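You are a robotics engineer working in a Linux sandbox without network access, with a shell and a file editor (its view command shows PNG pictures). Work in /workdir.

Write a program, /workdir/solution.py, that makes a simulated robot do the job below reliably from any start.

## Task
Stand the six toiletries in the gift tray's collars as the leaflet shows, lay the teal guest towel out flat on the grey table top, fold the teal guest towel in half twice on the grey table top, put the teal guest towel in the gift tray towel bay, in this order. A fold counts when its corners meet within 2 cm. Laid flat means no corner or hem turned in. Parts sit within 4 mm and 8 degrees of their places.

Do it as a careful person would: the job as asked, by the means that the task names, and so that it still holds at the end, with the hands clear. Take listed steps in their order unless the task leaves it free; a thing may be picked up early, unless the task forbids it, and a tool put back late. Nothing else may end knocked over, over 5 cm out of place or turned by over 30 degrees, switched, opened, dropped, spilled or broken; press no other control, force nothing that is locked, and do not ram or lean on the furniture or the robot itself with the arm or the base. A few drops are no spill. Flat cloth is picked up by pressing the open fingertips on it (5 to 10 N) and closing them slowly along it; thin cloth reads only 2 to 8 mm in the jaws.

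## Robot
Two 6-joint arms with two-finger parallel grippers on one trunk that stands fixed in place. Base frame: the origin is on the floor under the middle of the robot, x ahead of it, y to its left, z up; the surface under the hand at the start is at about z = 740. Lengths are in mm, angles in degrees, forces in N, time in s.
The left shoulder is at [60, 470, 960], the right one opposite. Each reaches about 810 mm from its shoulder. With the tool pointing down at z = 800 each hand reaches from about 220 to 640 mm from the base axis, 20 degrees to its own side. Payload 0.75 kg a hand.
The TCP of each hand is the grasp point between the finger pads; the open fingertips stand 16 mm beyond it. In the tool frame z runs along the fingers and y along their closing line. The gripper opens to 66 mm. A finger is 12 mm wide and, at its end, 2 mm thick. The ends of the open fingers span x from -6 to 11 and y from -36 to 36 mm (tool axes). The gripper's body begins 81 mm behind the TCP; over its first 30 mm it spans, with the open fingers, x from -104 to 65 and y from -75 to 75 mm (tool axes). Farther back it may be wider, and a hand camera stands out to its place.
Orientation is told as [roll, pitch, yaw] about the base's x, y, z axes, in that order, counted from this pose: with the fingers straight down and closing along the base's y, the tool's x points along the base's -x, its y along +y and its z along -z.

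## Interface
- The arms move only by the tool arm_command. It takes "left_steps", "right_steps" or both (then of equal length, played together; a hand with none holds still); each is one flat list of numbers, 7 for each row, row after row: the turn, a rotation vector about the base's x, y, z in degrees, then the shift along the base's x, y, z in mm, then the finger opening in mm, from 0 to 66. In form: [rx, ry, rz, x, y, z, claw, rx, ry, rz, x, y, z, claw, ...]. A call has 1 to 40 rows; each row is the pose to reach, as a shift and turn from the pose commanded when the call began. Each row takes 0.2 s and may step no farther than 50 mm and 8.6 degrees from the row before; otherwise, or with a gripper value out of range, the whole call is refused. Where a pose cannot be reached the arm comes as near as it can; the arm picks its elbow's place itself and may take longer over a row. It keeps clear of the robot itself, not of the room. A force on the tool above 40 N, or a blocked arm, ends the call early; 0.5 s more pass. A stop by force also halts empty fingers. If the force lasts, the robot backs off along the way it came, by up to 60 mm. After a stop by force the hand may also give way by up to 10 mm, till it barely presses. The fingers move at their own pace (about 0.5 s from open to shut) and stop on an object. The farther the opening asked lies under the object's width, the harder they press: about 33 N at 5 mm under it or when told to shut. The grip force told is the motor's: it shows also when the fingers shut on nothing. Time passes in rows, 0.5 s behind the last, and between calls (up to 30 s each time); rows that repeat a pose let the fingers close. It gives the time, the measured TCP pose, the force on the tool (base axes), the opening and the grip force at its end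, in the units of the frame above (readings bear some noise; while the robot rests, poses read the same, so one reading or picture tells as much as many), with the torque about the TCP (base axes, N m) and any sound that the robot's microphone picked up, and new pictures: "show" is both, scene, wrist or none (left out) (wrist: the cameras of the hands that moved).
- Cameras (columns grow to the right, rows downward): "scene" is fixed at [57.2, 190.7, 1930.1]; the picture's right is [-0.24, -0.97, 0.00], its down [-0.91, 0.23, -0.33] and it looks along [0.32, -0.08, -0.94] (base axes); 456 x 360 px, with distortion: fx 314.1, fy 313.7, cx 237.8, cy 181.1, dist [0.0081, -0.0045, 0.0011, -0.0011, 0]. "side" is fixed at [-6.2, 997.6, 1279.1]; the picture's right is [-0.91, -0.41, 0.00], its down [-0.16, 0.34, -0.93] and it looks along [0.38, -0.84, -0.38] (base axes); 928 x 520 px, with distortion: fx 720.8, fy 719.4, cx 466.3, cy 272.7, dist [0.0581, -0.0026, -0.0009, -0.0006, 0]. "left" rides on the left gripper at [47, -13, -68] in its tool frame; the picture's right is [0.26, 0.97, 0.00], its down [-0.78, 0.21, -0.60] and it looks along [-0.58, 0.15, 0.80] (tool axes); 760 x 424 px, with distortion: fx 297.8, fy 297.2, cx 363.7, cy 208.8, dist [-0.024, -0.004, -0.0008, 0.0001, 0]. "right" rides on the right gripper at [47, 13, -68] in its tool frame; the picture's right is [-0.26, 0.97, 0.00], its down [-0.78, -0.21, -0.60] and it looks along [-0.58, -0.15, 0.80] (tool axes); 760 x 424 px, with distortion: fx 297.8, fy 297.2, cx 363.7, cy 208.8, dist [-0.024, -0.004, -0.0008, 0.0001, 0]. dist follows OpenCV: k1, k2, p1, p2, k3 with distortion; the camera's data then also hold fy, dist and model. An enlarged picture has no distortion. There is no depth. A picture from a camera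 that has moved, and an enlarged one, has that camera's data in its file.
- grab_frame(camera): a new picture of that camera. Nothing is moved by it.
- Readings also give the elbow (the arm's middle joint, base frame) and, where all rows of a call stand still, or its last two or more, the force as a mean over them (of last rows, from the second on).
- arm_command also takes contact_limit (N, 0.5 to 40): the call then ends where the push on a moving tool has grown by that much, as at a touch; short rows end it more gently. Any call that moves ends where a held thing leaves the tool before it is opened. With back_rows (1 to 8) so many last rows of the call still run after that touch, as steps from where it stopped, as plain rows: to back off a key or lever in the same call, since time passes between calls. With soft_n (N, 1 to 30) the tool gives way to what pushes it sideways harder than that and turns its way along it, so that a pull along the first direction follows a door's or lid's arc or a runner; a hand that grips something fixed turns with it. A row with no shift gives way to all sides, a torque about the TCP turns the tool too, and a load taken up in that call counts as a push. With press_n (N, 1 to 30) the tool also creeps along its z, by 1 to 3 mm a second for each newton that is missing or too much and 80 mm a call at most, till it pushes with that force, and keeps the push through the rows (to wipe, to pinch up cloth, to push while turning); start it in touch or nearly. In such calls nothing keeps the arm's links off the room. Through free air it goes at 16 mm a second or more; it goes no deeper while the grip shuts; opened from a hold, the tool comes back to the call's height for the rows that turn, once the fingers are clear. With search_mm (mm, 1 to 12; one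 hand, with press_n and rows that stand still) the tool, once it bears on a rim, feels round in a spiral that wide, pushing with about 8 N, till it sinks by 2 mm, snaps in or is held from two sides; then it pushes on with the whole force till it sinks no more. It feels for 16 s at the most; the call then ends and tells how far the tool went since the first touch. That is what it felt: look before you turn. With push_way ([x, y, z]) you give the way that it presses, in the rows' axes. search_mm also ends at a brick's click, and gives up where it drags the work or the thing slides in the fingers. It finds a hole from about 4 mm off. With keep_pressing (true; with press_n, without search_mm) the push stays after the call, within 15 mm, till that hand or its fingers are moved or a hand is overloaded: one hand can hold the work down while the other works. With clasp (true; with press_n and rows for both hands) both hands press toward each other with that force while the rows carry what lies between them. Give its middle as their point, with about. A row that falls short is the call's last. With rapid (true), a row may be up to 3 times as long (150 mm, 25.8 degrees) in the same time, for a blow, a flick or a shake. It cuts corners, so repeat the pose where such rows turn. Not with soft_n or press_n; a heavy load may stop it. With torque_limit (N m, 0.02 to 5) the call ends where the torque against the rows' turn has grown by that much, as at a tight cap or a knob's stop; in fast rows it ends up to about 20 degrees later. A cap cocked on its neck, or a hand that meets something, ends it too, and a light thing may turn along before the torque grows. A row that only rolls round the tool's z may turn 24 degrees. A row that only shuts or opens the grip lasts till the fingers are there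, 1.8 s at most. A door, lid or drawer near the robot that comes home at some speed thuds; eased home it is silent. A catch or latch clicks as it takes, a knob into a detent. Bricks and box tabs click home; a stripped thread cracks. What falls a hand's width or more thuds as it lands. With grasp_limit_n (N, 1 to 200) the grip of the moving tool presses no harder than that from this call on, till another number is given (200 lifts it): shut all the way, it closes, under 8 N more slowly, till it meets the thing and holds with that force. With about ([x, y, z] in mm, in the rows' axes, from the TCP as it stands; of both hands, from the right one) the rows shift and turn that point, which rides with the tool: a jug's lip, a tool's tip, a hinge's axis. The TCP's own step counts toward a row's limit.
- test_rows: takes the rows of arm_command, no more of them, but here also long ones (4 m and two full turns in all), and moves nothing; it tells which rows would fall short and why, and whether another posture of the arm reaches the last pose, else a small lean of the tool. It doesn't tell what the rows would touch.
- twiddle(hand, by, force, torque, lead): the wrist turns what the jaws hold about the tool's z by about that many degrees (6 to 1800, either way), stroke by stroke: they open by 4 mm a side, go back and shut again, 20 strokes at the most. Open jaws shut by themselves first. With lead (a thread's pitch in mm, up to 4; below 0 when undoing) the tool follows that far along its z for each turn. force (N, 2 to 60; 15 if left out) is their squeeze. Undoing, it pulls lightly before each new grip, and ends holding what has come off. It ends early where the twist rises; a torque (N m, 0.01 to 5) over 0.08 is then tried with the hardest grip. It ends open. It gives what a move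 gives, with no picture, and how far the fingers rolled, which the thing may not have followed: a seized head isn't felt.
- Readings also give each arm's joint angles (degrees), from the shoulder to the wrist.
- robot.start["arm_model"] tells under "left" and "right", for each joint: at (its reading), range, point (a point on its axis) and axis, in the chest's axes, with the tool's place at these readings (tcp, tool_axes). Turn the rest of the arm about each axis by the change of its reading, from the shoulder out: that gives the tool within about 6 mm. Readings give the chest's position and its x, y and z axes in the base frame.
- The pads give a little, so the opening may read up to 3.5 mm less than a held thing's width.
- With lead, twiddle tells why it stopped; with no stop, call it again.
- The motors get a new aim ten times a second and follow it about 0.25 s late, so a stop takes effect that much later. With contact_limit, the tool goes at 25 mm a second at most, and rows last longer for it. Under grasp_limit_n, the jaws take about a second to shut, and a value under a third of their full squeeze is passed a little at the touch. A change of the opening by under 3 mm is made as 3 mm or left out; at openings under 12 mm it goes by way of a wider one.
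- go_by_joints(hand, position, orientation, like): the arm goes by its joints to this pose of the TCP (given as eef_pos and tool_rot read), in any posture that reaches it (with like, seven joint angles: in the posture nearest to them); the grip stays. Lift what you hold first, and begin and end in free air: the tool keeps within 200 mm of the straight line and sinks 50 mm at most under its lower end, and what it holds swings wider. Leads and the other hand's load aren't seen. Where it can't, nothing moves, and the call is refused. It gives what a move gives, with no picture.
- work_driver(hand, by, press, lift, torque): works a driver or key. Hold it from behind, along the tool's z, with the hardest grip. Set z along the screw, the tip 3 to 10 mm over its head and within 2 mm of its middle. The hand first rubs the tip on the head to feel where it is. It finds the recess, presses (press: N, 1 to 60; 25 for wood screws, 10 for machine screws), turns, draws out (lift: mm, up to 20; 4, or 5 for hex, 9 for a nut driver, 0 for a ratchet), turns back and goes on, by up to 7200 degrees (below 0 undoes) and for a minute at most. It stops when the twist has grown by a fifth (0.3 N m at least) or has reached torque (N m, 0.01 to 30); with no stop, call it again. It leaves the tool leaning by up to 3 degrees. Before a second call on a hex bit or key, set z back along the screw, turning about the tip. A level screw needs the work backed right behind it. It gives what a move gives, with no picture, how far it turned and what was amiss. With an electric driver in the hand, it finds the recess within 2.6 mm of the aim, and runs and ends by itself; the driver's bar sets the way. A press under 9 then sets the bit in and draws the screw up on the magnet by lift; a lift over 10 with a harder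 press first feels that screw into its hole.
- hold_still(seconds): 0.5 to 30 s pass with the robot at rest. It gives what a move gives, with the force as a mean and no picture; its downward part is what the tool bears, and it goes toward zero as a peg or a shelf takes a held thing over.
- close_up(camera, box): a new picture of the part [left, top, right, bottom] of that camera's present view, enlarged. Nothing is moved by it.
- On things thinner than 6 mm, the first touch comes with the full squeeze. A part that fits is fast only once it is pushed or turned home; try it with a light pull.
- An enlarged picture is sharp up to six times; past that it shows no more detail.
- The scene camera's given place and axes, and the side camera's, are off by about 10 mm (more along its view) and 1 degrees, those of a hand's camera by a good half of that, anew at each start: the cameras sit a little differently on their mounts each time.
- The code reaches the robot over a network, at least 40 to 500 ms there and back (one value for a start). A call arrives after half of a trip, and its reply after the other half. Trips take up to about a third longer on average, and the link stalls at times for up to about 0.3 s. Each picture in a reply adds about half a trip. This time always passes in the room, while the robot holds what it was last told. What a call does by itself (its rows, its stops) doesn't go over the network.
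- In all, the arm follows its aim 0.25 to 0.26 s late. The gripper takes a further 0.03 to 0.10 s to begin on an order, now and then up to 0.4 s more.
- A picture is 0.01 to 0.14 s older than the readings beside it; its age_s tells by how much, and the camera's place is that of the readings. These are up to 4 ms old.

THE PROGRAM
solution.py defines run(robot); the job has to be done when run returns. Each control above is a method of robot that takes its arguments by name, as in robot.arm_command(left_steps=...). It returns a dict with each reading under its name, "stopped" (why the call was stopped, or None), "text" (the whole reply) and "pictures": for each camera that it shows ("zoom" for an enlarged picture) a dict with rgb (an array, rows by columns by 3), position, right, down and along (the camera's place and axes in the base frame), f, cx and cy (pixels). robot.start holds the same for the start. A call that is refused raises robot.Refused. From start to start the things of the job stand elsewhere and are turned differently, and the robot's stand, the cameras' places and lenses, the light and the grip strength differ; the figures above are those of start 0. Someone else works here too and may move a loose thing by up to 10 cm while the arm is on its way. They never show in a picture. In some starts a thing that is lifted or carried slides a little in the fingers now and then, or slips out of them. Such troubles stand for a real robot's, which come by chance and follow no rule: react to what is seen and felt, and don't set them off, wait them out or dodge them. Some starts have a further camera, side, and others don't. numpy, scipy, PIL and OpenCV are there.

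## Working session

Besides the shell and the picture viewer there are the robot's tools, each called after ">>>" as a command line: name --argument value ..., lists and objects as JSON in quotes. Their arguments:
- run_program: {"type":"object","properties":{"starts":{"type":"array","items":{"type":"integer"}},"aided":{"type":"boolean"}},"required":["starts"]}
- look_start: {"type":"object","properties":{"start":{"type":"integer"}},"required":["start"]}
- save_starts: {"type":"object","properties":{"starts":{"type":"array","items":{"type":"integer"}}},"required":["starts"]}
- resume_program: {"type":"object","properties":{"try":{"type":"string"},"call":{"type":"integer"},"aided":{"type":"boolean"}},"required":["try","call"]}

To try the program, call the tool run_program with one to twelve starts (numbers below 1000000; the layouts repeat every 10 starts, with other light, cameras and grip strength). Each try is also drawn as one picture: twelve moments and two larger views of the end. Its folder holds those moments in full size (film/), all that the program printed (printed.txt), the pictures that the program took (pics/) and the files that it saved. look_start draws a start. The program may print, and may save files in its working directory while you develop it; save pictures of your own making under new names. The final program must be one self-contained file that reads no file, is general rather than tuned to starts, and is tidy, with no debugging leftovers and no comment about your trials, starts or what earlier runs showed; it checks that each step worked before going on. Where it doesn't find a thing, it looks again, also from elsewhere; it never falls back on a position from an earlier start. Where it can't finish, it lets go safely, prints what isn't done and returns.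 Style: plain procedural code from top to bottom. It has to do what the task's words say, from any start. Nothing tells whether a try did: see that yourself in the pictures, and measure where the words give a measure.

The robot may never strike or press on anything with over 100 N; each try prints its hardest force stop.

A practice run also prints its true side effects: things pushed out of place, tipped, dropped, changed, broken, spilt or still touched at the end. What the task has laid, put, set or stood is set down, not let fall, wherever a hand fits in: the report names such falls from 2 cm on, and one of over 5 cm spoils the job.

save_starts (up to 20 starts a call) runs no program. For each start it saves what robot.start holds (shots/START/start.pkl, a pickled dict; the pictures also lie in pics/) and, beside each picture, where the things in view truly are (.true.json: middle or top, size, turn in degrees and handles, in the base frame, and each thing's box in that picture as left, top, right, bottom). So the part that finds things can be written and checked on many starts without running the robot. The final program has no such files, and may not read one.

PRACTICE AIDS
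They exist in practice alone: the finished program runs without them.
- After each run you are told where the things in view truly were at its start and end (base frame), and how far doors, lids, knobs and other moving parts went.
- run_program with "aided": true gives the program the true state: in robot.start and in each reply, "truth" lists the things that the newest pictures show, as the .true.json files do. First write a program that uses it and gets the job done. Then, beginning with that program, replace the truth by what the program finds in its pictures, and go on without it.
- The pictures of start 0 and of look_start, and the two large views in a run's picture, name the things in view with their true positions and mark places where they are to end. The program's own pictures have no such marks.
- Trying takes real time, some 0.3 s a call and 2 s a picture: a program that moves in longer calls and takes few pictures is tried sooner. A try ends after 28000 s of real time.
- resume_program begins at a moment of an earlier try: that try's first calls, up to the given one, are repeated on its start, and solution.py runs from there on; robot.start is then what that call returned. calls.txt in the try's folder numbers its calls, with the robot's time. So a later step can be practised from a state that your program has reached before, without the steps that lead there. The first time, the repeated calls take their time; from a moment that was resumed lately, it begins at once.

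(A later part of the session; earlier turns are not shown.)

```bash
cd /workdir && cat src/b_vision.py src/c_tray.py
```

```text
# ---------------------------------------------------------------- pictures

FINGERTIPS = 3.8 * X  # the point between the visible ends of the fingers


def camera_pose(picture):
    u, _, v = np.linalg.svd(np.array([picture["right"], picture["down"], picture["along"]], float).T)
    return np.array(picture["position"], float), u @ v


def set_up_cameras(robot):
    S["camera"] = {}
    for name in ("scene",) + HANDS:
        picture = robot.start["pictures"][name]
        pose = camera_pose(picture)
        if name in HANDS:
            pose = chain(inverse(forward(name, joints_now(name))), pose)
        S["camera"][name] = dict(given=pose, error=np.zeros(6), lens=lens_of(picture), balance=np.ones(3),
                                 fingers=chain(inverse(pose), (FINGERTIPS, np.eye(3))))


def lens_of(picture):
    return dict(focus=np.array([picture["f"], picture.get("fy", picture["f"])]),
                middle=np.array([picture["cx"], picture["cy"]]),
                dist=np.array(picture.get("dist", np.zeros(5)), float),
                size=np.array(picture["rgb"].shape[1::-1]))


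def lens_pose(name, q):
    """Where a camera really is; q is what the joints of a hand's camera read."""
    camera = S["camera"][name]
    if name not in HANDS:
        return nudged(camera["given"], camera["error"])
    axes = turn(camera["error"][:3]) @ camera["given"][1]
    return chain(forward(name, q + S["arm"][name]["offsets"]), (FINGERTIPS - axes @ camera["fingers"][0], axes))


def view_of(name, picture):
    camera = S["camera"][name]
    q = joints(name, chain(camera_pose(picture), inverse(camera["given"]))) if name in HANDS else None
    rgb = cv2.GaussianBlur(picture["rgb"].astype(np.float32), (0, 0), 0.7)
    return dict(lens_of(picture), name=name, q=q, pose=lens_pose(name, q), raw=rgb,
                rgb=rgb * camera["balance"].astype(np.float32), opening=opening(name) if name in HANDS else None)


def look(name, points=None):
    """A new picture; with points, one that is enlarged as far as it can be to show them all."""
    if points is not None:
        lens = S["camera"][name]["lens"]
        pixels = project(dict(lens, pose=lens_pose(name, joints_now(name) if name in HANDS else None)), points)
        low, high = pixels.min(0), pixels.max(0)
        half = lens["size"] / 2 * max(((high - low) / lens["size"]).max(), 1 / 6)
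        if (half < 0.45 * lens["size"]).all():
            middle = np.clip((low + high) / 2, half, lens["size"] - half)
            box = [int(round(v)) for v in (*(middle - half), *(middle + half))]
            return view_of(name, S["robot"].close_up(camera=name, box=box)["pictures"]["zoom"])
    return view_of(name, S["robot"].grab_frame(camera=name)["pictures"][name])


def learn_balance(view):
    """Take the grey of the table for the camera's white."""
    pixels = view["raw"][::3, ::3].reshape(-1, 3)
    bright = pixels.max(1)
    grey = pixels[(bright > 70) & (bright < 245) & (np.ptp(pixels, axis=1) < 0.22 * bright)]
    if len(grey) > 500:
        S["camera"][view["name"]]["balance"] = np.median(grey.mean(1, keepdims=True) / grey, axis=0)
    view["rgb"] = view["raw"] * S["camera"][view["name"]]["balance"].astype(np.float32)


def project(view, points):
    local = (np.asarray(points, float) - view["pose"][0]) @ view["pose"][1]
    flat = local[..., :2] / np.maximum(local[..., 2:], 1.0)
    x, y = flat[..., 0], flat[..., 1]
    k1, k2, p1, p2, k3 = view["dist"]
    r2 = np.minimum(x * x + y * y, 3.0)
    gain = 1 + r2 * (k1 + r2 * (k2 + r2 * k3))
    bent = np.stack([x * gain + 2 * p1 * x * y + p2 * (r2 + 2 * x * x),
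                     y * gain + 2 * p2 * x * y + p1 * (r2 + 2 * y * y)], axis=-1)
    return view["middle"] + view["focus"] * bent


def on_level(view, pixels, z):
    """The points at height z that these pixels show."""
    (fx, fy), (cx, cy) = view["focus"], view["middle"]
    flat = cv2.undistortPoints(np.array(pixels, float).reshape(-1, 1, 2).copy(),
                               np.array([[fx, 0, cx], [0, fy, cy], [0, 0, 1]]), view["dist"])[:, 0]
    rays = np.c_[flat, np.ones(len(flat))] @ view["pose"][1].T
    points = view["pose"][0] + rays * (z - view["pose"][0][2]) / np.minimum(rays[:, 2:], -0.05)
    return points.reshape(np.shape(pixels)[:-1] + (3,))


def scale_at(view, points):
    """Pixels to the mm at these points."""
    return view["focus"][0] / np.maximum(20.0, (points - view["pose"][0]) @ view["pose"][1][:, 2])


def sample(image, pixels):
    """The image's values at rows of pixels; NaN outside it."""
    return cv2.remap(image, pixels.astype(np.float32), None, cv2.INTER_LINEAR,
                     borderMode=cv2.BORDER_CONSTANT, borderValue=(np.nan,) * 3)


def tint(rgb, hue, narrow=1.5):
    """How strongly each pixel shows the hue: 0 for grey and for other hues, 0.5 for a full colour."""
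    r, g, b = rgb[..., 0], rgb[..., 1], rgb[..., 2]
    total = r + g + b + 40
    u, v = (r - (g + b) / 2) / total, 0.866 * (g - b) / total
    cos, sin = np.cos(np.radians(hue)), np.sin(np.radians(hue))
    return np.maximum(u * cos + v * sin - narrow * np.abs(v * cos - u * sin), 0).astype(np.float32)


def brightness(rgb):
    return np.log(rgb.mean(-1) + 15).astype(np.float32)


def hull_mask(view, points):
    mask = np.zeros(view["size"][::-1], np.uint8)
    pixels = np.clip(project(view, points), -5000, 5000)
    cv2.fillConvexPoly(mask, cv2.convexHull(np.round(pixels * 8).astype(np.int32)), 1, shift=3)
    return mask.astype(bool)


def from_above(view, image, low, high, z, cell):
    """The image laid out over the level z from corner low to corner high; rows go along x, columns along y."""
    xs, ys = np.meshgrid(np.arange(low[0], high[0], cell), np.arange(low[1], high[1], cell), indexing="ij")
    return sample(image, project(view, np.dstack([xs, ys, np.full(xs.shape, z)])))


def grown(mask, pixels):
    size = 2 * int(round(pixels)) + 1
    return cv2.dilate(mask.astype(np.uint8), cv2.getStructuringElement(cv2.MORPH_ELLIPSE, (size, size))) > 0


# ---------------------------------------------------------------- fitting a known shape to its edges

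def find_edges(view, pose, edges, reach):
    """Look across each edge, up to reach mm either way, for the steepest drop of its image.
    edges is a list of (image, least drop, points, directions along, directions outward)."""
    found = []
    zoom = max(1.0, 0.5 * view["focus"][0] / S["camera"][view["name"]]["lens"]["focus"][0])
    for image, least, points, along, outward in edges:
        if len(points) == 0:
            continue
        world = placed(pose, points)
        pixels = project(view, world)
        tangent = unit(project(view, placed(pose, points + along)) - pixels)
        normal = tangent[:, ::-1] * [1, -1]
        normal *= np.sign(np.sum((project(view, placed(pose, points + outward)) - pixels) * normal, 1))[:, None]
        scale = scale_at(view, world)
        half = max(2.0 * zoom, reach * np.median(scale))
        offsets = np.arange(-half - 2 * zoom, half + 2.01 * zoom, 0.5 * zoom)
        profile = sample(image, pixels[:, None] + normal[:, None] * offsets[:, None])
        drop = np.nan_to_num(profile[:, :-4] - profile[:, 4:])
        offsets = offsets[2:-2]
        best = (drop * (1 - 0.4 * (offsets / half)**2)).argmax(1)
        rows, inner = np.arange(len(best)), np.clip(best, 2, len(offsets) - 3)
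        weights = np.maximum(drop[rows[:, None], inner[:, None] + np.arange(-2, 3)], 0)**2 + 1e-9
        offset = offsets[inner] + 0.5 * zoom * (weights @ np.arange(-2, 3)) / weights.sum(1)
        good = (drop[rows, best] > least) & (best == inner)
        seen = ~np.isnan(profile[:, len(offsets) // 2 + 2])
        found.append((points[good], (pixels + normal * offset[:, None])[good], (normal / scale[:, None])[good],
                      seen[seen]))
    return [np.concatenate(part) for part in zip(*found)]


def fit_edges(view, guess, outline, reaches, spread, within=0.8):
    """Fit a shape's pose to the picture. outline(pose) gives its edges, spread how far the guess
    may be off (three turns, three shifts). Returns the pose, the share of the visible outline that
    agrees with it, and how firmly the picture fixes each of the six."""
    step, share, firmness = np.zeros(6), 0.0, np.zeros((6, 6))
    for reach in reaches:
        pose = nudged(guess, step)
        points, targets, normals, seen = find_edges(view, pose, outline(pose), reach)
        if len(points) < 10:
            return pose, 0.0, np.zeros((6, 6))
        noise = max(0.4, reach / 3)

        def misfit(s):
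            return np.sum((project(view, placed(nudged(guess, s), points)) - targets) * normals, 1) / noise

        for _ in range(6):
            errors = misfit(step)
            slopes = np.stack([(misfit(step + 0.01 * e) - errors) / 0.01 for e in np.eye(6)], 1)
            weights = 1 / (1 + errors**2)**2
            firmness = slopes.T @ (slopes * weights[:, None])
            prior = np.diag(1 / np.square(spread))
            step = step - np.linalg.solve(firmness + prior, slopes.T @ (weights * errors) + prior @ step)
        share = np.sum(np.abs(misfit(step)) * noise < within) / max(len(seen), 30)
    return nudged(guess, step), share, firmness


def line_edges(a, b, outward, spacing=6.0):
    a, b = np.array(a, float), np.array(b, float)
    count = max(2, int(length(b - a) / spacing))
    points = a + (b - a) * ((np.arange(count) + 0.5) / count)[:, None]
    return points, np.tile(unit(b - a), (count, 1)), np.tile(outward, (count, 1)).astype(float)


def joined(edge_lists):
    return [np.concatenate(part) for part in zip(*edge_lists)]


def ring(radius, z, count=48):
    angles = np.arange(count) * 2 * np.pi / count
    return np.c_[radius * np.cos(angles), radius * np.sin(angles), np.full(count, z)]


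def block(xs, ys, zs):
    return np.array([[x, y, z] for x in xs for y in ys for z in zs], float)


def silhouette(view, pose, corners, spacing=2.0):
    """Edges around a convex shape, as the camera sees it."""
    order = cv2.convexHull(project(view, placed(pose, corners)).astype(np.float32), returnPoints=False)[:, 0]
    loop = corners[np.r_[order, order[0]]]
    way = np.r_[0, np.cumsum(np.linalg.norm(np.diff(loop, axis=0), axis=1))]
    marks = np.arange(spacing / 2, way[-1], spacing)
    index = np.searchsorted(way, marks) - 1
    along = unit(loop[index + 1] - loop[index])
    points = loop[index] + along * (marks - way[index])[:, None]
    return points, along, unit(points - corners.mean(0))


# ---------------------------------------------------------------- the fingers

FINGER_END = np.array([[11.3, 7, -25], [5.1, 0.5, 0], [5.1, 0, 0], [-5.1, 0, 0], [-9.6, 0, -25]])


def finger_edges(width):
    lines = []
    for side in (-1, 1):
        corners = (FINGER_END + Y * width / 2) * [1, side, 1]
        inside = np.array([0, side * (width / 2 + 3), -14])
        for a, b in ((0, 1), (2, 3), (3, 4)):
            lines.append(line_edges(corners[a], corners[b], unit((corners[a] + corners[b]) / 2 - inside), 1.0))
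    return joined(lines)


def find_fingers(hand, views):
    """Where the open fingertips are, seen from the hand's camera, and how well the pictures bear it out."""
    light = np.max([brightness(v["rgb"]) - np.percentile(brightness(v["rgb"]), 75) for v in views], axis=0)
    view = dict(views[0], pose=(np.zeros(3), np.eye(3)))
    guess = inverse(S["camera"][hand]["given"])
    points, _, outward = edges = finger_edges(opening(hand))
    steps = np.arange(-18, 19, 1.5)
    shifts = block(steps, steps, steps[::2])[:, None]
    soft = cv2.GaussianBlur(np.clip(light, -1.2, -0.3), (0, 0), 2)
    contrast = sum(sign * sample(soft, project(view, placed(guess, shifts + (points + sign * 2.5 * outward)[::4])))
                   for sign in (-1, 1))
    guess = placed(guess, shifts[np.nan_to_num(contrast).sum(1).argmax(), 0]), guess[1]
    dark = -np.minimum(light, -0.2).astype(np.float32)
    pose, share, _ = fit_edges(view, guess, lambda _: [(dark, 0.15, *edges)], (4, 2, 1, 1), [0.2] * 3 + [10] * 3)
    return pose, share


def behind_fingers(view):
    """The pixels of a view that the camera's own fingers hide."""
    mask = np.zeros(view["size"][::-1], bool)
    if view["name"] in HANDS:
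        end = np.r_[FINGER_END[1:4], FINGER_END[[1, 3]] + 2.8 * (FINGER_END[[0, 4]] - FINGER_END[[1, 3]])]
        end = np.r_[np.r_[end, end[3:] * [1, 0, 1]] + Y * view["opening"] / 2, end[3:] + 27 * Y]
        for side in (-1, 1):
            corners = (end * [1, side, 1])[:, None] + block((-1, 1), (-0.7, 1.5) if side > 0 else (-1.5, 0.7), (1,))
            mask |= hull_mask(view, placed(chain(view["pose"], S["camera"][view["name"]]["fingers"]),
                                           corners.reshape(-1, 3)))
    return mask


# ---------------------------------------------------------------- the tray

WOOD = 35
TRAY_HALF, TRAY_WALL, TRAY_RIM, TRAY_FLOOR, DIVIDER = 140.0, 6.0, 30.0, 6.0, 66.5
BAY, COLLAR_ROW, COLLAR_RIM, COLLAR_WALL = -35.0, 101.5, 24.5, 3.5
COLLARS = {  # the place along the row, and the half sizes inside
    "shower gel": (112, 15.5), "bath foam": (72, 15.5), "soap": (19, 13.5, 27.5),
    "body butter": (-41, 22.5), "lip balm": (-83.5, 10.5), "bath oil": (-115.5, 12.5)}


def tray_points(margin=0.0):
    half = TRAY_HALF + margin
    return placed(S["tray"], block((-half, half), (-half, half), (0, TRAY_RIM)))


def frame_edges(middle, half_x, half_y, z, sign, spacing):
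    """The four sides of a level rectangle, facing outward (sign 1) or inward (sign -1)."""
    corners = middle + np.array([[half_x, half_y, z], [-half_x, half_y, z],
                                 [-half_x, -half_y, z], [half_x, -half_y, z]])
    return joined([line_edges(a, b, sign * np.cross(unit(b - a), Z), spacing)
                   for a, b in zip(corners, np.roll(corners, -1, axis=0))])


def collar_edges(name):
    """Both borders of a collar's bright top."""
    place, *half = COLLARS[name]
    middle, edges = np.array([COLLAR_ROW, place, 0]), []
    for sign, wider in ((-1, 0), (1, COLLAR_WALL)):
        if len(half) == 2:
            edges.append(frame_edges(middle, half[0] + wider, half[1] + wider, COLLAR_RIM, sign, 3))
        else:
            outward = ring(1, 0, int(2 * half[0]))
            edges.append((middle + ring(half[0] + wider, COLLAR_RIM, int(2 * half[0])), np.cross(outward, Z), sign * outward))
    return joined(edges)


def wall_edges():
    """The inner borders of the walls' bright tops."""
    inside, half_wall = TRAY_HALF - TRAY_WALL, TRAY_WALL / 2
    return joined([frame_edges(X * (a + b) / 2, (b - a) / 2, inside, TRAY_RIM, -1, 5)
                   for a, b in ((-inside, DIVIDER - half_wall), (DIVIDER + half_wall, inside))])


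def fit_tray(view, guess, doubt, hidden=False):
    """The tray's pose as this view has it, from a guess that may be off by doubt mm."""
    blind = np.where(behind_fingers(view) | hidden, np.nan, 0).astype(np.float32)
    wood, light = tint(view["rgb"], WOOD, 0.8) + blind, brightness(view["rgb"]) + blind
    box = block((-TRAY_HALF, TRAY_HALF), (-TRAY_HALF, TRAY_HALF), (0, TRAY_RIM))
    tops = joined([wall_edges()] + [collar_edges(name) for name in COLLARS])
    wooden = np.minimum(wood, 0.06)
    reaches = [r for r in (60, 45, 30, 20, 12, 8, 5, 3) if r <= doubt]
    pose, _, _ = fit_edges(view, guess, lambda pose: [(wooden, 0.02, *silhouette(view, pose, box, 4))],
                           reaches, [doubt / 40] * 3 + [doubt / 2, doubt / 2, doubt / 8])
    return fit_edges(view, pose, lambda pose: [(np.minimum(wood, 0.12), 0.025, *silhouette(view, pose, box, 4)),
                                               (light, 0.06, *tops)], (3, 3, 2, 1.5, 1)[0 if doubt else 2:], [0.5] * 3 + [5] * 3)


def search_tray(view):
    """The pose of the wooden square in the view, but for which side has the collars; None if there is none."""
    low, high, cell = np.array([0, -1000]), np.array([950, 800]), 5.0
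    wood = np.nan_to_num(from_above(view, tint(view["rgb"], WOOD), low, high, TABLE + 15, cell)) > 0.04
    offsets = block(np.arange(-250, 251, cell), np.arange(-250, 251, cell), (0,))
    best = (0.3, None)
    for yaw in range(-45, 45, 3):
        out = np.abs(offsets @ turn(Z * yaw)).max(1).reshape(101, 101)
        inner, border = out < TRAY_HALF, (out > TRAY_HALF + 10) & (out < TRAY_HALF + 35)
        score = cv2.filter2D(wood.astype(np.float32), -1, inner / inner.sum() - border / border.sum(),
                             borderType=cv2.BORDER_CONSTANT)
        if score.max() > best[0]:
            spot = low + cell * np.array(np.unravel_index(score.argmax(), score.shape))
            best = (score.max(), (at(spot, TABLE), turn(Z * yaw)))
    return best[1]


def level_pose(values):
    return at(values, TABLE), turn(Z * values[2])


def as_taken(view, pose):
    """Where a view that was taken before the latest calibration has a true pose."""
    return chain(view["pose"], chain(inverse(lens_pose(view["name"], view["q"])), pose))


def calibrate(sightings):
    """Find the joints' offsets, the cameras' errors and the tray's pose that explain all sightings
    of the tray at once. A sighting is (view, the tray's pose in it, the firmness of that pose)."""
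    spread = np.r_[([0.8] * 3 + [2.5] * 3) * 2, [0.6] * 6, [1.0] * 3 + [12] * 3]
    weights = []
    for view, pose, firmness in sightings:
        play = np.diag(np.square([0.15] * 3 + [0.8] * 3))
        if view["name"] == "scene":
            ray = np.r_[0, 0, 0, unit(pose[0] - view["pose"][0])]
            play += np.diag([1.0, 1, 0, 0, 0, 0]) + 100 * np.outer(ray, ray)
        weights.append(np.linalg.cholesky(np.linalg.inv(np.linalg.inv(firmness + 1e-6 * np.eye(6)) + play)).T)

    def adopt(values):
        for i, hand in enumerate(HANDS):
            S["arm"][hand]["offsets"] = values[6 * i:6 + 6 * i]
            S["camera"][hand]["error"] = values[12 + 3 * i:15 + 3 * i]
        S["camera"]["scene"]["error"] = values[18:24]
        S["tray"] = level_pose(values[24:])

    def misfit(values):
        adopt(values)
        errors = [weight @ step_between(pose, as_taken(view, S["tray"]))
                  for (view, pose, _), weight in zip(sightings, weights)]
        return np.concatenate(errors + [values[:24] / spread])

    start = np.r_[np.zeros(24), S["tray"][0][:2], bearing(S["tray"][1][:, 0])]
    for loss in ("soft_l1", "cauchy"):
        result = least_squares(misfit, start, loss=loss, f_scale=2.0, x_scale=np.r_[spread, 10, 10, 1], max_nfev=15)
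        start = result.x
    adopt(result.x)
    return np.abs(result.fun[:6 * len(sightings)]).reshape(-1, 6).max(1)
```

```bash
cd /workdir && cat src/e_room.py src/f_survey.py
```

```text
# ---------------------------------------------------------------- keeping clear

PALM = np.array([[(-104, -75, -127), (65, 75, -97)], [(-145, -75, -240), (65, 75, -127)],
                 [(30, -35, -100), (65, 35, -68)]], float)
FINGER = np.array([[(-9, 0, -20), (10, 6, 0)], [(-14, 0, -50), (18, 14, -20)], [(-23, 0, -97), (30, 28, -50)]], float)
PALM_CORNERS = np.concatenate([block(*box.T) for box in PALM])
PALM_SKIN = np.concatenate([block(*np.linspace(*box, 4).T) for box in PALM])
HAND_CORE = np.array([[x, side * y, z] for x, y, z in ((0, 22, -25), (0, 42, -115), (-35, 35, -195)) for side in (-1, 1)])


def hand_boxes(hand, width):
    """Boxes that enclose the hand and what it holds, in sets, each with its frame in the hand's."""
    finger = FINGER + Y * width / 2
    sets = [((np.zeros(3), np.eye(3)), np.concatenate([PALM, finger, np.sort(finger * [1, -1, 1], axis=1)]))]
    if hand in S["held"]:
        name, grip = S["held"][hand]
        sets.append((grip, np.array([[item_points(name).min(0), item_points(name).max(0)]])))
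    return sets


def obstacles(but=None, heap=True):
    """Points on all that stands on the table."""
    points = [leaflet_points(), placed(S["tray"], frame_edges(0, TRAY_HALF, TRAY_HALF, TRAY_RIM, 1, 12)[0])]
    for name, pose in S["item"].items():
        if name != but and name not in [held for held, _ in S["held"].values()]:
            skin = block(np.linspace(-26, 26, 6), (-12, 12), (70,)) if name == "soap" else item_points(name)[::4]
            points += [placed(pose, skin * [1, 1, share]) for share in (1, 0.75, 0.5, 0.2)]
    return np.concatenate(points + [S["heap"]] * heap)


def clearance(pose, boxes, points):
    """The least distance from the boxes at the pose to the points, and from the palm to the table."""
    least = placed(pose, PALM_CORNERS)[:, 2].min() - TABLE
    for frame, bounds in boxes:
        local = placed(inverse(chain(pose, frame)), points)
        local = local[np.abs(local).max(1) < 330]
        gaps = np.maximum(np.maximum(bounds[:, :1] - local, local - bounds[:, 1:]), 0)
        least = min(least, np.sqrt(np.square(gaps).sum(-1).min(initial=1e4)))
    return least


def other_hand(hand):
    return placed(hand_pose(OTHER[hand]), PALM_SKIN)


def trunk_gap(hand, pose):
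    """How much nearer the hand may come to the robot's own trunk, in front of it or above it."""
    core, palm = placed(forward(hand, read_joints(hand, pose)), HAND_CORE), placed(pose, PALM_CORNERS)
    return min(np.maximum(core[:, 0] - 218, core[:, 2] - 900).min(), np.maximum(palm[:, 0] - 135, palm[:, 2] - 960).min())


def raised(pose, z):
    return at(pose[0], max(z, pose[0][2])), pose[1]


def facing(hand, point):
    """The yaw of the hand when its arm points straight at the point."""
    return bearing(point - S["arm"][hand]["shoulder"])


def route_margin(hand, start, route, boxes, points):
    """The least clearance along the straight lines through the poses; negative if the arm cannot follow."""
    least, q = 100.0, read_joints(hand, start)
    for pose in route:
        step = step_between(start, pose)
        count = int(max(length(step[3:]) / 15, length(step[:3]) / 6)) + 1
        for i in range(1, count + 1):
            here = nudged(start, step * i / count)
            q, before = read_joints(hand, here), q
            if slack(hand, here) < -1 or np.abs(q - before).max() > 40:
                return -1.0
            least = min(least, clearance(here, boxes, points), trunk_gap(hand, here) + 30)
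        start = pose
    return least


def route_to(hand, goal):
    """The simplest way to the goal that keeps well clear of everything, or else the clearest."""
    start, boxes, points = hand_pose(hand), hand_boxes(hand, S["arm"][hand]["claw"]), np.r_[obstacles(), other_hand(hand)]
    wanted = min(30.0, *(0.9 * min(clearance(pose, boxes, points), trunk_gap(hand, pose) + 30) for pose in (start, goal)))
    swung = true_pose(hand, (joints_now(hand) + read_joints(hand, goal)) / 2)
    shoulder = S["arm"][hand]["shoulder"]
    near = shoulder + 360 * heading(facing(hand, swung[0])), attitude(facing(hand, swung[0]))
    routes = [[goal], [swung, goal]]
    for z in (890, 940, 1060):
        ends = raised(start, z), raised(goal, z)
        routes += [[ends[0], *middle, ends[1], goal] for middle in ([], [raised(swung, z)], [(at(near[0], z), near[1])])]
    margins = []
    for route in routes:
        margins.append(route_margin(hand, start, route, boxes, points))
        if margins[-1] >= max(wanted, 1):
            break
    if max(margins) < 0 or clearance(goal, boxes, obstacles(heap=False)) <= 0:
        raise GiveUp("the %s hand has no clear way" % hand)
    return routes[len(margins) - 1 - int(np.argmax(margins[::-1]))]


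def travel(hand, goal, **options):
    return go(hand, *route_to(hand, goal), **options)


def park(hand):
    """Take the hand out of the other's way and out of the pictures."""
    goal = at(S["arm"][hand]["shoulder"] + [235, 20 * SIDE[hand], 0], 1040), attitude(0)
    if length(hand_pose(hand)[0] - goal[0]) > 40:
        travel(hand, goal, pace=42)


def pose_to_see(hand, target, axes, distance):
    """The pose with these axes in which the hand's camera has the target just above the fingertips."""
    eye, lens_axes = S["camera"][hand]["given"]
    return target - axes @ (eye + distance * unit(lens_axes[:, 2] - 0.2 * lens_axes[:, 1])), axes


# ---------------------------------------------------------------- taking stock

def find_tray():
    """Find the tray roughly, with the scene camera or else with the right hand's."""
    for name in ("scene", "right"):
        view = look(name)
        guess = search_tray(view)
        if guess is not None:
            S["tray"] = guess
            return
    for y in (-400, -100):
        go("right", (np.array([300.0, y, 1100]), attitude(facing("right", np.array([300.0, y, 0])))))
        guess = search_tray(look("right"))
        if guess is not None:
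            S["tray"] = guess
            return
    raise GiveUp("the gift tray is nowhere to be seen")


def viewpoints(hand, count):
    """Poses of the hand that see the tray and differ in their joints as much as they can."""
    middle, poses = S["tray"][0], []
    for yaw, tilt, roll in block(np.arange(-120, 81, 20), np.arange(-25, 46, 14), (-30, -15, 0, 15, 30)):
        for distance in (300, 380) if hand == "right" else (460, 530, 600, 680, 760):
            pose = pose_to_see(hand, middle, attitude(yaw, tilt, roll), distance)
            corners = np.r_[placed(pose, PALM_CORNERS), [pose[0]]]
            low, high = corners.min(0), corners.max(0)
            behind_tray = high[0] > middle[0] + TRAY_HALF and low[2] < 1060
            free = (low > ([90, -640, 890] if hand == "right" else [90, -150, 920])).all() and not behind_tray
            if free and slack(hand, pose) > 8 and abs(read_joints(hand, pose)[5]) < 115:
                poses.append(pose)
    if len(poses) < count:
        raise GiveUp("the %s hand cannot look at the tray" % hand)
    q = np.array([read_joints(hand, pose) for pose in poses]) * [1, 1, 1, 1, 1, 0.6]
    chosen = [int(np.linalg.norm(q - q.mean(0), axis=1).argmin())]
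    while len(chosen) < count:
        chosen.append(int(np.linalg.norm(q[:, None] - q[chosen], axis=2).min(1).argmax()))
    return [poses[i] for i in chosen[:1] + sorted(chosen[1:], key=lambda i: q[i, 5])]


def agree_on_tray(views):
    """Calibrate from these views of the tray; tells whether enough of each hand's agree."""
    for doubt in (60, 5):
        guesses = [as_taken(view, S["tray"]) if doubt < 10 else S["tray"] for view in views]
        fits = [fit_tray(view, guess, doubt) for view, guess in zip(views, guesses)]
        sightings = [(view, pose, firmness) for view, (pose, share, firmness) in zip(views, fits) if share > 0.35]
        if not sightings:
            return False
        misfits = calibrate(sightings)
    agreeing = [view["name"] for (view, _, _), misfit in zip(sightings, misfits) if misfit < 6]
    return all(agreeing.count(hand) >= 6 for hand in HANDS)


def learn_the_rig():
    """Look at the tray from many poses and work out where the hands and the cameras really are."""
    for _ in range(3):
        find_tray()
        views = []
        for hand in ("right", "left"):
            whole = []
            for number, pose in enumerate(viewpoints(hand, 8)):
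                travel(hand, pose, pace=42)
                if number in (0, 4):
                    whole.append(look(hand))
                    learn_balance(whole[-1])
                if hand == "right" and number == 0:
                    sides = [chain(S["tray"], (np.zeros(3), turn(Z * yaw))) for yaw in (0, 90, 180, 270)]
                    S["tray"] = max(sides, key=lambda side: fit_tray(whole[0], side, 60)[1])
                if hand == "left" and number == 0:
                    views.append(look("scene", tray_points(90)))
                views.append(look(hand, tray_points(60)))
            S["camera"][hand]["fingers"] = find_fingers(hand, whole)[0]
            park(hand)
        if agree_on_tray(views):
            return
    raise GiveUp("the cameras do not agree on where the tray is")


def overview(hand, number=0):
    """A picture of the table from high over it; the numbers give different standpoints."""
    x, y, yaw, tilt = ((-110, 330, -25, -5), (-110, 150, -30, 0), (-60, 480, -5, -12), (-130, 220, 20, -5),
                       (-40, 250, -60, -10))[number % 5]
    goal = np.array([S["tray"][0][0] + x, SIDE[hand] * y, 1070]), attitude(SIDE[hand] * yaw, tilt)
    travel(hand, goal, pace=42)
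    return look(hand)


def note_heap(views):
    """Keep the crumpled towel as points to stay clear of."""
    cloth = towel_map(views, TABLE + 15, 10.0)
    cells = np.argwhere(cloth)
    heights = np.minimum(8 + 12 * cv2.distanceTransform(cloth.astype(np.uint8), cv2.DIST_L2, 3)[cloth], 65)
    if len(cells) > 50:
        S["heap"] = np.c_[MAP_LOW + 10.0 * cells, TABLE + heights]


def note_items(views, names):
    """Keep the rough places of those of the items that the views show somewhere new."""
    for name in names:
        seen = [(view, *found) for view in views for found in glimpses(view, name)[:2]]
        known, best = S["item"].get(name), 0.15
        if known is not None and any(length((place - middle_of(name, known))[:2]) < 35 for _, place, _ in seen):
            continue
        for view, place, pixels in seen:
            pose, share = recognise(view, name, place, pixels)
            witnesses = sum(length(place - other) < 35 for _, other, _ in seen) - 1
            ruled_out = sum(other == name and length((place - spot)[:2]) < 25 for other, spot in S["ruled out"])
            merit = (share + 0.3 * witnesses + 0.1 * standing(pose) + 0.05 * np.log(len(pixels) / 8)) / (1 + ruled_out)
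            if merit > best:
                S["item"][name], best = pose, merit


def take_stock():
    """Find the leaflet, the towel and the toiletries."""
    views = [look("scene", block((150, 900), (-400, 600), (TABLE,))), overview("right", 1)]
    park("right")
    for number in range(1, 6):
        views.append(overview("left", number))
        if number > 1:
            S["leaflet"] = S["leaflet"] or search_leaflet(views)
            note_items(views[1:], [name for name in ITEMS if name not in S["item"]])
            if S["leaflet"] and len(S["item"]) == len(ITEMS):
                break
    note_items(views, [name for name in ITEMS if name not in S["item"]])
    note_heap(views)
```

```bash
cd /workdir && cat src/g_items.py
```

```text
# ---------------------------------------------------------------- handling the toiletries

FEELERS = np.array([[0, 0, 0], [-1.8, 0, 0], [1.8, 0, 0], [0, 1.5, 0], [0, -1.5, 0], [0, 0, 0], [-3.4, 0, 0],
                    [3.4, 0, 0], [-1.8, 1.3, 0], [1.8, -1.3, 0], [-1.8, -1.3, 0], [1.8, 1.3, 0]])  # aims after a miss


def span(name, pose, axes):
    """The item's width between the fingers of a hand with these axes."""
    return float(np.ptp(item_points(name) @ pose[1].T @ axes[:, 1]))


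def gape(name, pose, axes):
    return min(66.0, span(name, pose, axes) + 26)


def hover(name, pose, hand_at):
    """The pose from which the hand comes down on the item, and sees it."""
    point, axes = hand_at
    clear = max(placed(pose, item_points(name))[:, 2].max() + 20, TABLE + 85)
    return point - unit(axes[:, 2] - Z) * (clear - point[2]) / -unit(axes[:, 2] - Z)[2] + 12 * axes[:, 0], axes


def reach_cost(hand, name, pose, hand_at, points):
    """How awkward it is for the open hand to be on the item like this; None if it cannot be."""
    spare = min(slack(hand, hand_at), slack(hand, hover(name, pose, hand_at)))
    if spare < 3 or min(trunk_gap(hand, hand_at), trunk_gap(hand, hover(name, pose, hand_at))) < -10:
        return None
    boxes = hand_boxes(None, gape(name, pose, hand_at[1]))
    room = min(clearance(here, boxes, points) for here in (hand_at, hover(name, pose, hand_at)))
    if room < 3 or clearance(hand_at, [(boxes[0][0], PALM)], S["heap"]) < 3:
        return None
    failures = sum(length(step_between(hand_at, other)) < 25 for other in S["failed poses"])
    return (abs(read_joints(hand, hand_at)[5]) / 60 + max(0, 25 - room) / 5 + max(0, 15 - spare) / 6 + 6 * failures
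            + max(0, 15 - clearance(hand_at, boxes, S["heap"])) / 5 + max(0, 15 - trunk_gap(hand, hand_at)) / 8)


def by_towel(name, pose):
    return (np.linalg.norm((S["heap"] - pose[0])[:, :2], axis=1) < ITEMS[name]["size"][0] / 2 + 30).any()


def grasps(hand, name, pose):
    """The poses in which the hand can take the item, as (cost, pose), the best first."""
    item, options = ITEMS[name], []
    if abs(pose[1][2, 2]) > 0.9:
        yaws = [(yaw, 0) for yaw in range(0, 360, 15)]
        if name == "soap":
            yaws = [(bearing(pose[1][:, 0]) + yaw, 7 * bool(yaw % 180)) for yaw in range(0, 360, 90)]
        height = min(item["size"][2] - 12, 55) if by_towel(name, pose) else item["grip"]
        pad = middle_of(name, pose) + Z * (height + 6 - item["size"][2] / 2)
        tilts = ((20, 0), (8, 1), (32, 1.5)) if pose[1][2, 2] > 0 else ((45, 0), (30, 2))
        options = [(pad, attitude(yaw, tilt), cost + more) for yaw, more in yaws for tilt, cost in tilts]
    else:
        pad, head = placed(pose, Z * max(0.62 * item["size"][2], 33)), bearing(pose[1][:, 2])
        pad[2] = max(pad[2], placed(pose, item_points(name))[:, 2].min() + 12)
        options = [(pad, attitude(head + about, tilt), cost) for about, tilt, cost in
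                   ((180, 45, 0), (0, -35, 0), (0, -25, 3), (180, 20, 12), (180, 0, 12), (0, 0, 12), (0, 20, 12))]
    found, points = [], obstacles(name, heap=False)
    for pad, axes, extra in options:
        hand_at = pad + 6 * axes[:, 2], axes
        cost = reach_cost(hand, name, pose, hand_at, points)
        if cost is not None:
            found.append((cost + extra, hand_at))
    return sorted(found, key=lambda entry: entry[0])


def around(name, pose, margin):
    half = np.array(ITEMS[name]["size"]) / 2 + margin
    return placed(pose, block((-half[0], half[0]), (-half[1], half[1]), (-margin / 2, 2 * half[2] - margin)))


def hidden_by_items(view, but):
    """The pixels that items nearer to the camera than the one named may hide."""
    mask, eye = np.zeros(view["size"][::-1], bool), view["pose"][0]
    for name, pose in S["item"].items():
        in_front = but is None or length(pose[0] - eye) < length(S["item"][but][0] - eye)
        if name != but and in_front and ((around(name, pose, 0) - eye) @ view["pose"][1][:, 2]).max() > 30:
            mask |= grown(hull_mask(view, placed(pose, item_points(name))), 2 * scale_at(view, pose[0]))
    return mask


def examine(hand, name):
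    """Look closely at the item where it is thought to be, or else around; tells whether it was made out."""
    known = S["item"][name]
    view = look(hand, around(name, known, 22))
    pose, share = fit_item(view, name, known, 8, [0.5, 0.5, 10, 8, 8, 2] if standing(known) else [3, 3, 10, 8, 8, 4],
                           hidden_by_items(view, name))
    if share < 0.55:
        view = look(hand)
        for lift in (0, 18, 36):
            if share < 0.55:
                fits = [recognise(view, name, place + lift * Z, pixels) for place, pixels in glimpses(view, name)[:2]]
                pose, share = max(fits + [(pose, share)], key=lambda fit: fit[1] - 0.003 * abs(fit[0][0][2] - TABLE))
    if share > 0.25:
        S["item"][name] = band_down(view, pose) if name == "soap" else pose
    return share > 0.45


def feel_grip(hand, view):
    """Measure in the view how the held item now sits in the fingers; tells whether it was made out."""
    name, grip = S["held"][hand]
    here = hand_pose(hand)
    pose, match = track_face(view, name, chain(here, grip), S["face"], here)
    if match > 0.35:
        S["held"][hand] = name, chain(inverse(here), pose)
        S["item"][name] = pose
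    return match > 0.35


def still_holding(hand):
    """Whether the item is still between the fingers; if not, it is noted as lost."""
    name, grip = S["held"][hand]
    S["item"][name] = chain(hand_pose(hand), grip)
    if abs(opening(hand) + 1.5 - span(name, grip, np.eye(3))) < 6:
        return True
    del S["held"][hand]
    del S["item"][name]
    set_claws({hand: 66})
    return False


def upright(pose):
    return pose[0], turn(Z * bearing(pose[1][:, 0]))


def squared(name, grip):
    """The item's pose in the hand once the pads have squared and centred it."""
    up = unit(grip[1][:, 2] * [1, 0, 1])
    broadside = name == "soap" and abs(grip[1][1, 0]) > 0.7
    return (middle_of(name, grip) * [1, 0, 1] - up * ITEMS[name]["size"][2] / 2,
            np.c_[np.cross(Y, up), Y, up] @ turn(Z * 90 * broadside))


def approach(hand, name):
    """Hover over the item until it is where it was thought to be; gives the pose to take it in, or None."""
    for _ in range(4):
        options = grasps(hand, name, S["item"][name])
        if not options:
            return None
        aimed_at, goal = S["item"][name], options[0][1]
        S["arm"][hand]["claw"] = gape(name, aimed_at, goal[1])
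        travel(hand, hover(name, aimed_at, goal), pace=40)
        if length(hand_pose(hand)[0] - hover(name, aimed_at, goal)[0]) > 20:
            S["failed poses"].append(goal)
        seen = examine(hand, name)
        change = step_between(aimed_at, S["item"][name])
        like = [option for _, option in grasps(hand, name, S["item"][name])
                if length(turn_of(option[1] @ goal[1].T)) < 16]
        if seen and like and length(change[3:]) < 12 and length(change[:2]) < 10:
            return min(like, key=lambda option: length(turn_of(option[1] @ goal[1].T)))
    S["ruled out"].append((name, middle_of(name, S["item"].pop(name))))
    return None


def pick(hand, name):
    """Take the item and lift it a little; tells whether the hand has it."""
    goal = approach(hand, name)
    if goal is None:
        return False
    settle({hand: hover(name, S["item"][name], goal)}, within=3)
    stopped = go(hand, goal, pace=14)
    settle({hand: goal}, within=2.5)
    pose, share = fit_item(look(hand, around(name, S["item"][name], 15)), name, S["item"][name], 5, [0.3, 0.3, 5, 4, 4, 1])
    off = (middle_of(name, pose) - middle_of(name, S["item"][name])) @ goal[1]
    if stopped or length(hand_pose(hand)[0] - goal[0]) > 7:
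        S["failed poses"].append(goal)
    elif share > 0.35 and abs(off[0]) < 3.5 and abs(off[1]) < 6:
        gaping = S["arm"][hand]["claw"]
        set_claws({hand: 0}, rows=7)
        here = hand_pose(hand)
        grip = squared(name, chain(inverse(here), upright(pose) if standing(pose) else pose))
        with_cloth = opening(hand) > span(name, grip, np.eye(3)) - 0.6
        if not (with_cloth and by_towel(name, pose)):
            S["held"][hand], S["face"] = (name, grip), face_of(look(hand), name, chain(here, grip))
            go(hand, shifted(hand, 35 * Z), pace=18)
            return still_holding(hand)
        S["failed poses"].append(goal)
        set_claws({hand: gaping}, rows=4)
    go(hand, hover(name, pose, hand_pose(hand)), pace=20)
    return False


def let_go(hand):
    """Open the fingers and draw them off the item."""
    name, grip = S["held"].pop(hand)
    here = hand_pose(hand)
    pose = S["item"][name] = chain(here, grip)
    set_claws({hand: min(66, opening(hand) + 17)}, rows=4)
    go(hand, hover(name, pose, here), pace=20)


def carry(hand, item_goal):
    """Take the held item to the pose; tells whether it is still held."""
    travel(hand, chain(item_goal, inverse(S["held"][hand][1])), pace=30)
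    return still_holding(hand)


def free_spots(name, radius):
    """Bare places on the table, those first that both hands reach well and that have room around them."""
    near = S["tray"][0][0] - TRAY_HALF
    spots = block(np.arange(near + 10, near + 330, 15), np.arange(-300, 450, 15), (TABLE,))
    taken = np.r_[obstacles(name), placed(S["tray"], block(*[np.arange(-120, 121, 40)] * 2, (0,)))]
    room = np.array([np.linalg.norm(taken[:, :2] - spot[:2], axis=1).min() for spot in spots])
    reach = np.max([np.linalg.norm((spots - S["arm"][hand]["shoulder"])[:, :2], axis=1) for hand in HANDS], axis=0)
    merit = np.minimum(room, 70) - 0.6 * np.maximum(reach - 590, 0) - 0.5 * np.maximum(max(near + 40, 290) - spots[:, 0], 0)
    return [spots[i] for i in np.argsort(-merit) if room[i] > radius + 14]


def set_down(hand):
    """Stand the held item on the table, or else lay it there, in such a way that the right hand can take it."""
    name, grip = S["held"][hand]
    points, best = obstacles(name, heap=False), (np.inf, None)
    stands_at = bearing(-grip[1][::-2, 2])
    tilts = [(wrap(stands_at + more), 15 * bool(more)) for more in (0, 90, -90) if abs(wrap(stands_at + more)) < 80]
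    for rank, spot in enumerate(free_spots(name, ITEMS[name]["size"][0 if abs(stands_at) < 50 else 2] / 2)[::2]):
        if best[0] < 3 + rank / 3:
            break
        for tilt, extra in tilts:
            onward = None
            for yaw in range(0, 360, 15):
                axes = attitude(yaw, tilt) @ grip[1]
                pose = spot - at(middle_of(name, (0, axes)), (item_points(name) @ axes[2]).min()), axes
                cost = reach_cost(hand, name, pose, chain(pose, inverse(grip)), points)
                if cost is not None and cost + extra + rank / 3 < best[0]:
                    if onward is None or name == "soap" or extra:
                        onward = min([entry[0] for entry in grasps("right", name, pose)] + [30])
                    best = min(best, (cost + extra + onward + rank / 3, pose), key=lambda entry: entry[0])
    if best[1] is None:
        raise GiveUp("there is no room to set the %s down" % name)
    point, axes = best[1]
    if not carry(hand, (point + 40 * Z, axes)):
        return
    feel_grip(hand, look(hand))
    for height in (30, 21, 13, 5, -2):
        if go(hand, chain((point + height * Z, axes), inverse(S["held"][hand][1])), pace=5) or force(hand)[2] > 9:
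            break
    if still_holding(hand):
        let_go(hand)
        S["item"][name] = at(S["item"][name][0], point[2]), axes


def collar_pose(name, height=0.0):
    """The pose of an item that stands in its collar, or that high over it."""
    return chain(S["tray"], (np.array([COLLAR_ROW, COLLARS[S["collar"][name]][0], TRAY_FLOOR + height]), turn(Z * 90)))


def follow_tray(view, doubt, firmly=False):
    """Take the tray's pose from the view; tells whether it was made out, and if asked, firmly both ways."""
    hidden = hidden_by_items(view, None) | grown(tint(view["rgb"], TEAL, 2.0) > 0.06, 3)
    best = fit_tray(view, S["tray"], 0, hidden)
    for shift in (0 * Y, 6 * Y, -6 * Y, 14 * Y, -14 * Y):
        if best[1] < 0.88:
            other = fit_tray(view, chain(S["tray"], (shift, np.eye(3))), doubt, hidden)
            best = other if other[1] > best[1] + 0.04 else best
    pose, share, firmness = best
    if share < 0.58 or (firmly and np.diag(np.linalg.inv(firmness + np.diag([4] * 3 + [0.04] * 3)))[3:5].max() > 0.5):
        return False
    S["tray"] = pose
    S["item"].update({name: collar_pose(name) for name in S["packed"]})
    return True


def regain_tray():
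    """Find the tray again from high above."""
    for yaw, aside in ((30, 0), (-20, 110), (70, -110), (10, -110), (50, 110)):
        axes = attitude(yaw, -5)
        travel("right", pose_to_see("right", S["tray"][0] + aside * axes[:, 1], axes, 440), pace=30)
        if "right" in S["held"] and not still_holding("right"):
            return
        view, last = look("right"), S["tray"]
        for guess in (last, search_tray(view) or last):
            S["tray"] = guess[0], turn(Z * wrap(bearing(guess[1][:, 0]) - bearing(last[1][:, 0]), 90)) @ last[1]
            if follow_tray(view, 30, firmly=True):
                return
        S["tray"] = last
    raise GiveUp("the gift tray is no longer to be seen")


def sight_collar(hand):
    """Hold the item beside its collar and measure the tray; gives the view, or None if the item was lost."""
    name = S["held"][hand][0]
    for _ in range(3):
        for aside, firmly in (((20, -30, 0), True), ((25, -75, 0), True), ((-5, -50, 0), True), ((-30, 0, 0), False)):
            point, axes = collar_pose(name, 48)
            pose = point + S["tray"][1] @ aside, axes
            if clearance(chain(pose, inverse(S["held"][hand][1])), hand_boxes(hand, opening(hand)), obstacles()) > 3:
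                if not carry(hand, pose):
                    return None
                view = look(hand)
                if follow_tray(view, 8, firmly):
                    return view
        regain_tray()
        if hand not in S["held"]:
            return None
    raise GiveUp("the collar of the %s cannot be seen" % name)


def lower_into_collar(hand, aside):
    """Bring the held item straight down into its collar, or back up if it meets the rim; tells whether it is in."""
    name, grip = S["held"][hand]

    def over_rim(height):
        return chain(chain(collar_pose(name, COLLAR_RIM - TRAY_FLOOR + height), (aside, np.eye(3))), inverse(grip))

    for _ in range(5):
        settle({hand: over_rim(12)}, within=1.2)
        go(hand, over_rim(5), pace=4)
        if length((chain(hand_pose(hand), grip)[0] - chain(over_rim(5), grip)[0])[:2]) < 1.2:
            break
    free = max(force(hand)[2], 2)
    for height, lag, push in ((-5, 4, 3.5), (-11, 4.5, 5), (TRAY_FLOOR - COLLAR_RIM - 1, 7, 40)):
        go(hand, over_rim(height), pace=4)
        if hand_pose(hand)[0][2] - over_rim(height)[0][2] > lag or force(hand)[2] > free + push:
            go(hand, over_rim(20), pace=10)
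            return False
    return True


def insert(hand):
    """Stand the held item in its collar, or else back on the table."""
    name, as_picked = S["held"][hand]
    for _ in range(7):
        view = sight_collar(hand)
        if view is None:
            return
        if not feel_grip(hand, view) or length(step_between(as_picked, S["held"][hand][1])[:3]) > 5:
            break
        go(hand, chain(collar_pose(name, 34), inverse(S["held"][hand][1])), pace=12)
        view, tray = look(hand), S["tray"]
        if not still_holding(hand):
            return
        feel_grip(hand, view)
        if not follow_tray(view, 3) or length(S["tray"][0] - tray[0]) > 5:
            continue
        S["tray"] = nudged(tray, step_between(tray, S["tray"]) / 2)
        home = lower_into_collar(hand, FEELERS[S["misses"].count(name) % len(FEELERS)])
        if not still_holding(hand):
            return
        if home:
            let_go(hand)
            return
        S["misses"].append(name)
    set_down(hand)


def seated(view, name):
    """Whether the view shows the item standing in its collar."""
    place = collar_pose(name)
    collar = placed(place, np.r_[ITEMS[name]["body"] * [1.4, 1.4, 0], ITEMS[name]["body"] * [1.4, 1.4, 0] + 19 * Z])
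    hidden = hull_mask(view, collar) | hull_mask(view, placed(S["tray"], block((DIVIDER + 4,), (-140, 140), (0, 31))))
    pose, share = fit_item(view, name, place, 3, [1.5, 1.5, 2, 2, 2, 2], hidden)
    top = Z * ITEMS[name]["size"][2]
    return share > 0.4 and length(placed(pose, top) - placed(place, top)) < 5


def check_collars(names):
    """Look at the row of collars from over the towel bay, and note which of these items stand in theirs."""
    doubtful = list(names)
    for yaw, distance in ((15, 210), (-15, 240), (35, 190)):
        middle = np.mean([collar_pose(name, 30)[0] for name in doubtful], axis=0)
        axes = attitude(bearing(S["tray"][1][:, 0]) + yaw, 5)
        travel("right", raised(pose_to_see("right", middle, axes, distance), TABLE + 120), pace=30)
        view = look("right")
        if not follow_tray(view, 8):
            regain_tray()
            continue
        doubtful = [name for name in doubtful if not seated(look("right", around(name, collar_pose(name), 15)), name)]
        if not doubtful:
            break
    for name in names:
        if name in S["packed"]:
            S["packed"].remove(name)
        if name not in doubtful:
            S["packed"].append(name)
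            S["item"][name] = collar_pose(name)


def search_item(name):
    """Look for a lost item from ever new standpoints."""
    for number in range(10):
        hand = HANDS[number % 2]
        park(HANDS[1 - number % 2])
        note_items([overview(hand, number // 2)], [name])
        if name in S["item"]:
            return
    raise GiveUp("the %s is nowhere to be seen" % name)


def pack(name):
    """Bring one toiletry into its collar, by way of the table's middle if the right hand cannot reach it."""
    for _ in range(12):
        if name not in S["item"]:
            search_item(name)
        pose = S["item"][name]
        costs = {hand: min([entry[0] for entry in grasps(hand, name, pose)] + [np.inf]) for hand in HANDS}
        hand = "right" if costs["right"] < min(costs["left"] + 5, np.inf) else "left"
        if costs[hand] == np.inf:
            S["ruled out"].append((name, middle_of(name, S["item"].pop(name))))
            continue
        if hand == "left":
            park("right")
        else:
            view = overview("left")
            note_items([view], [other for other in ITEMS if other not in S["packed"] and other != name])
        if not pick(hand, name):
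            continue
        if hand == "left" or not standing(S["item"][name]) or opening(hand) > 46:
            set_down(hand)
            continue
        insert(hand)
        if name in S["item"] and length(S["item"][name][0] - collar_pose(name)[0]) < 15:
            check_collars([name])
            if name in S["packed"]:
                return
    raise GiveUp("the %s could not be stood in its collar" % name)
```

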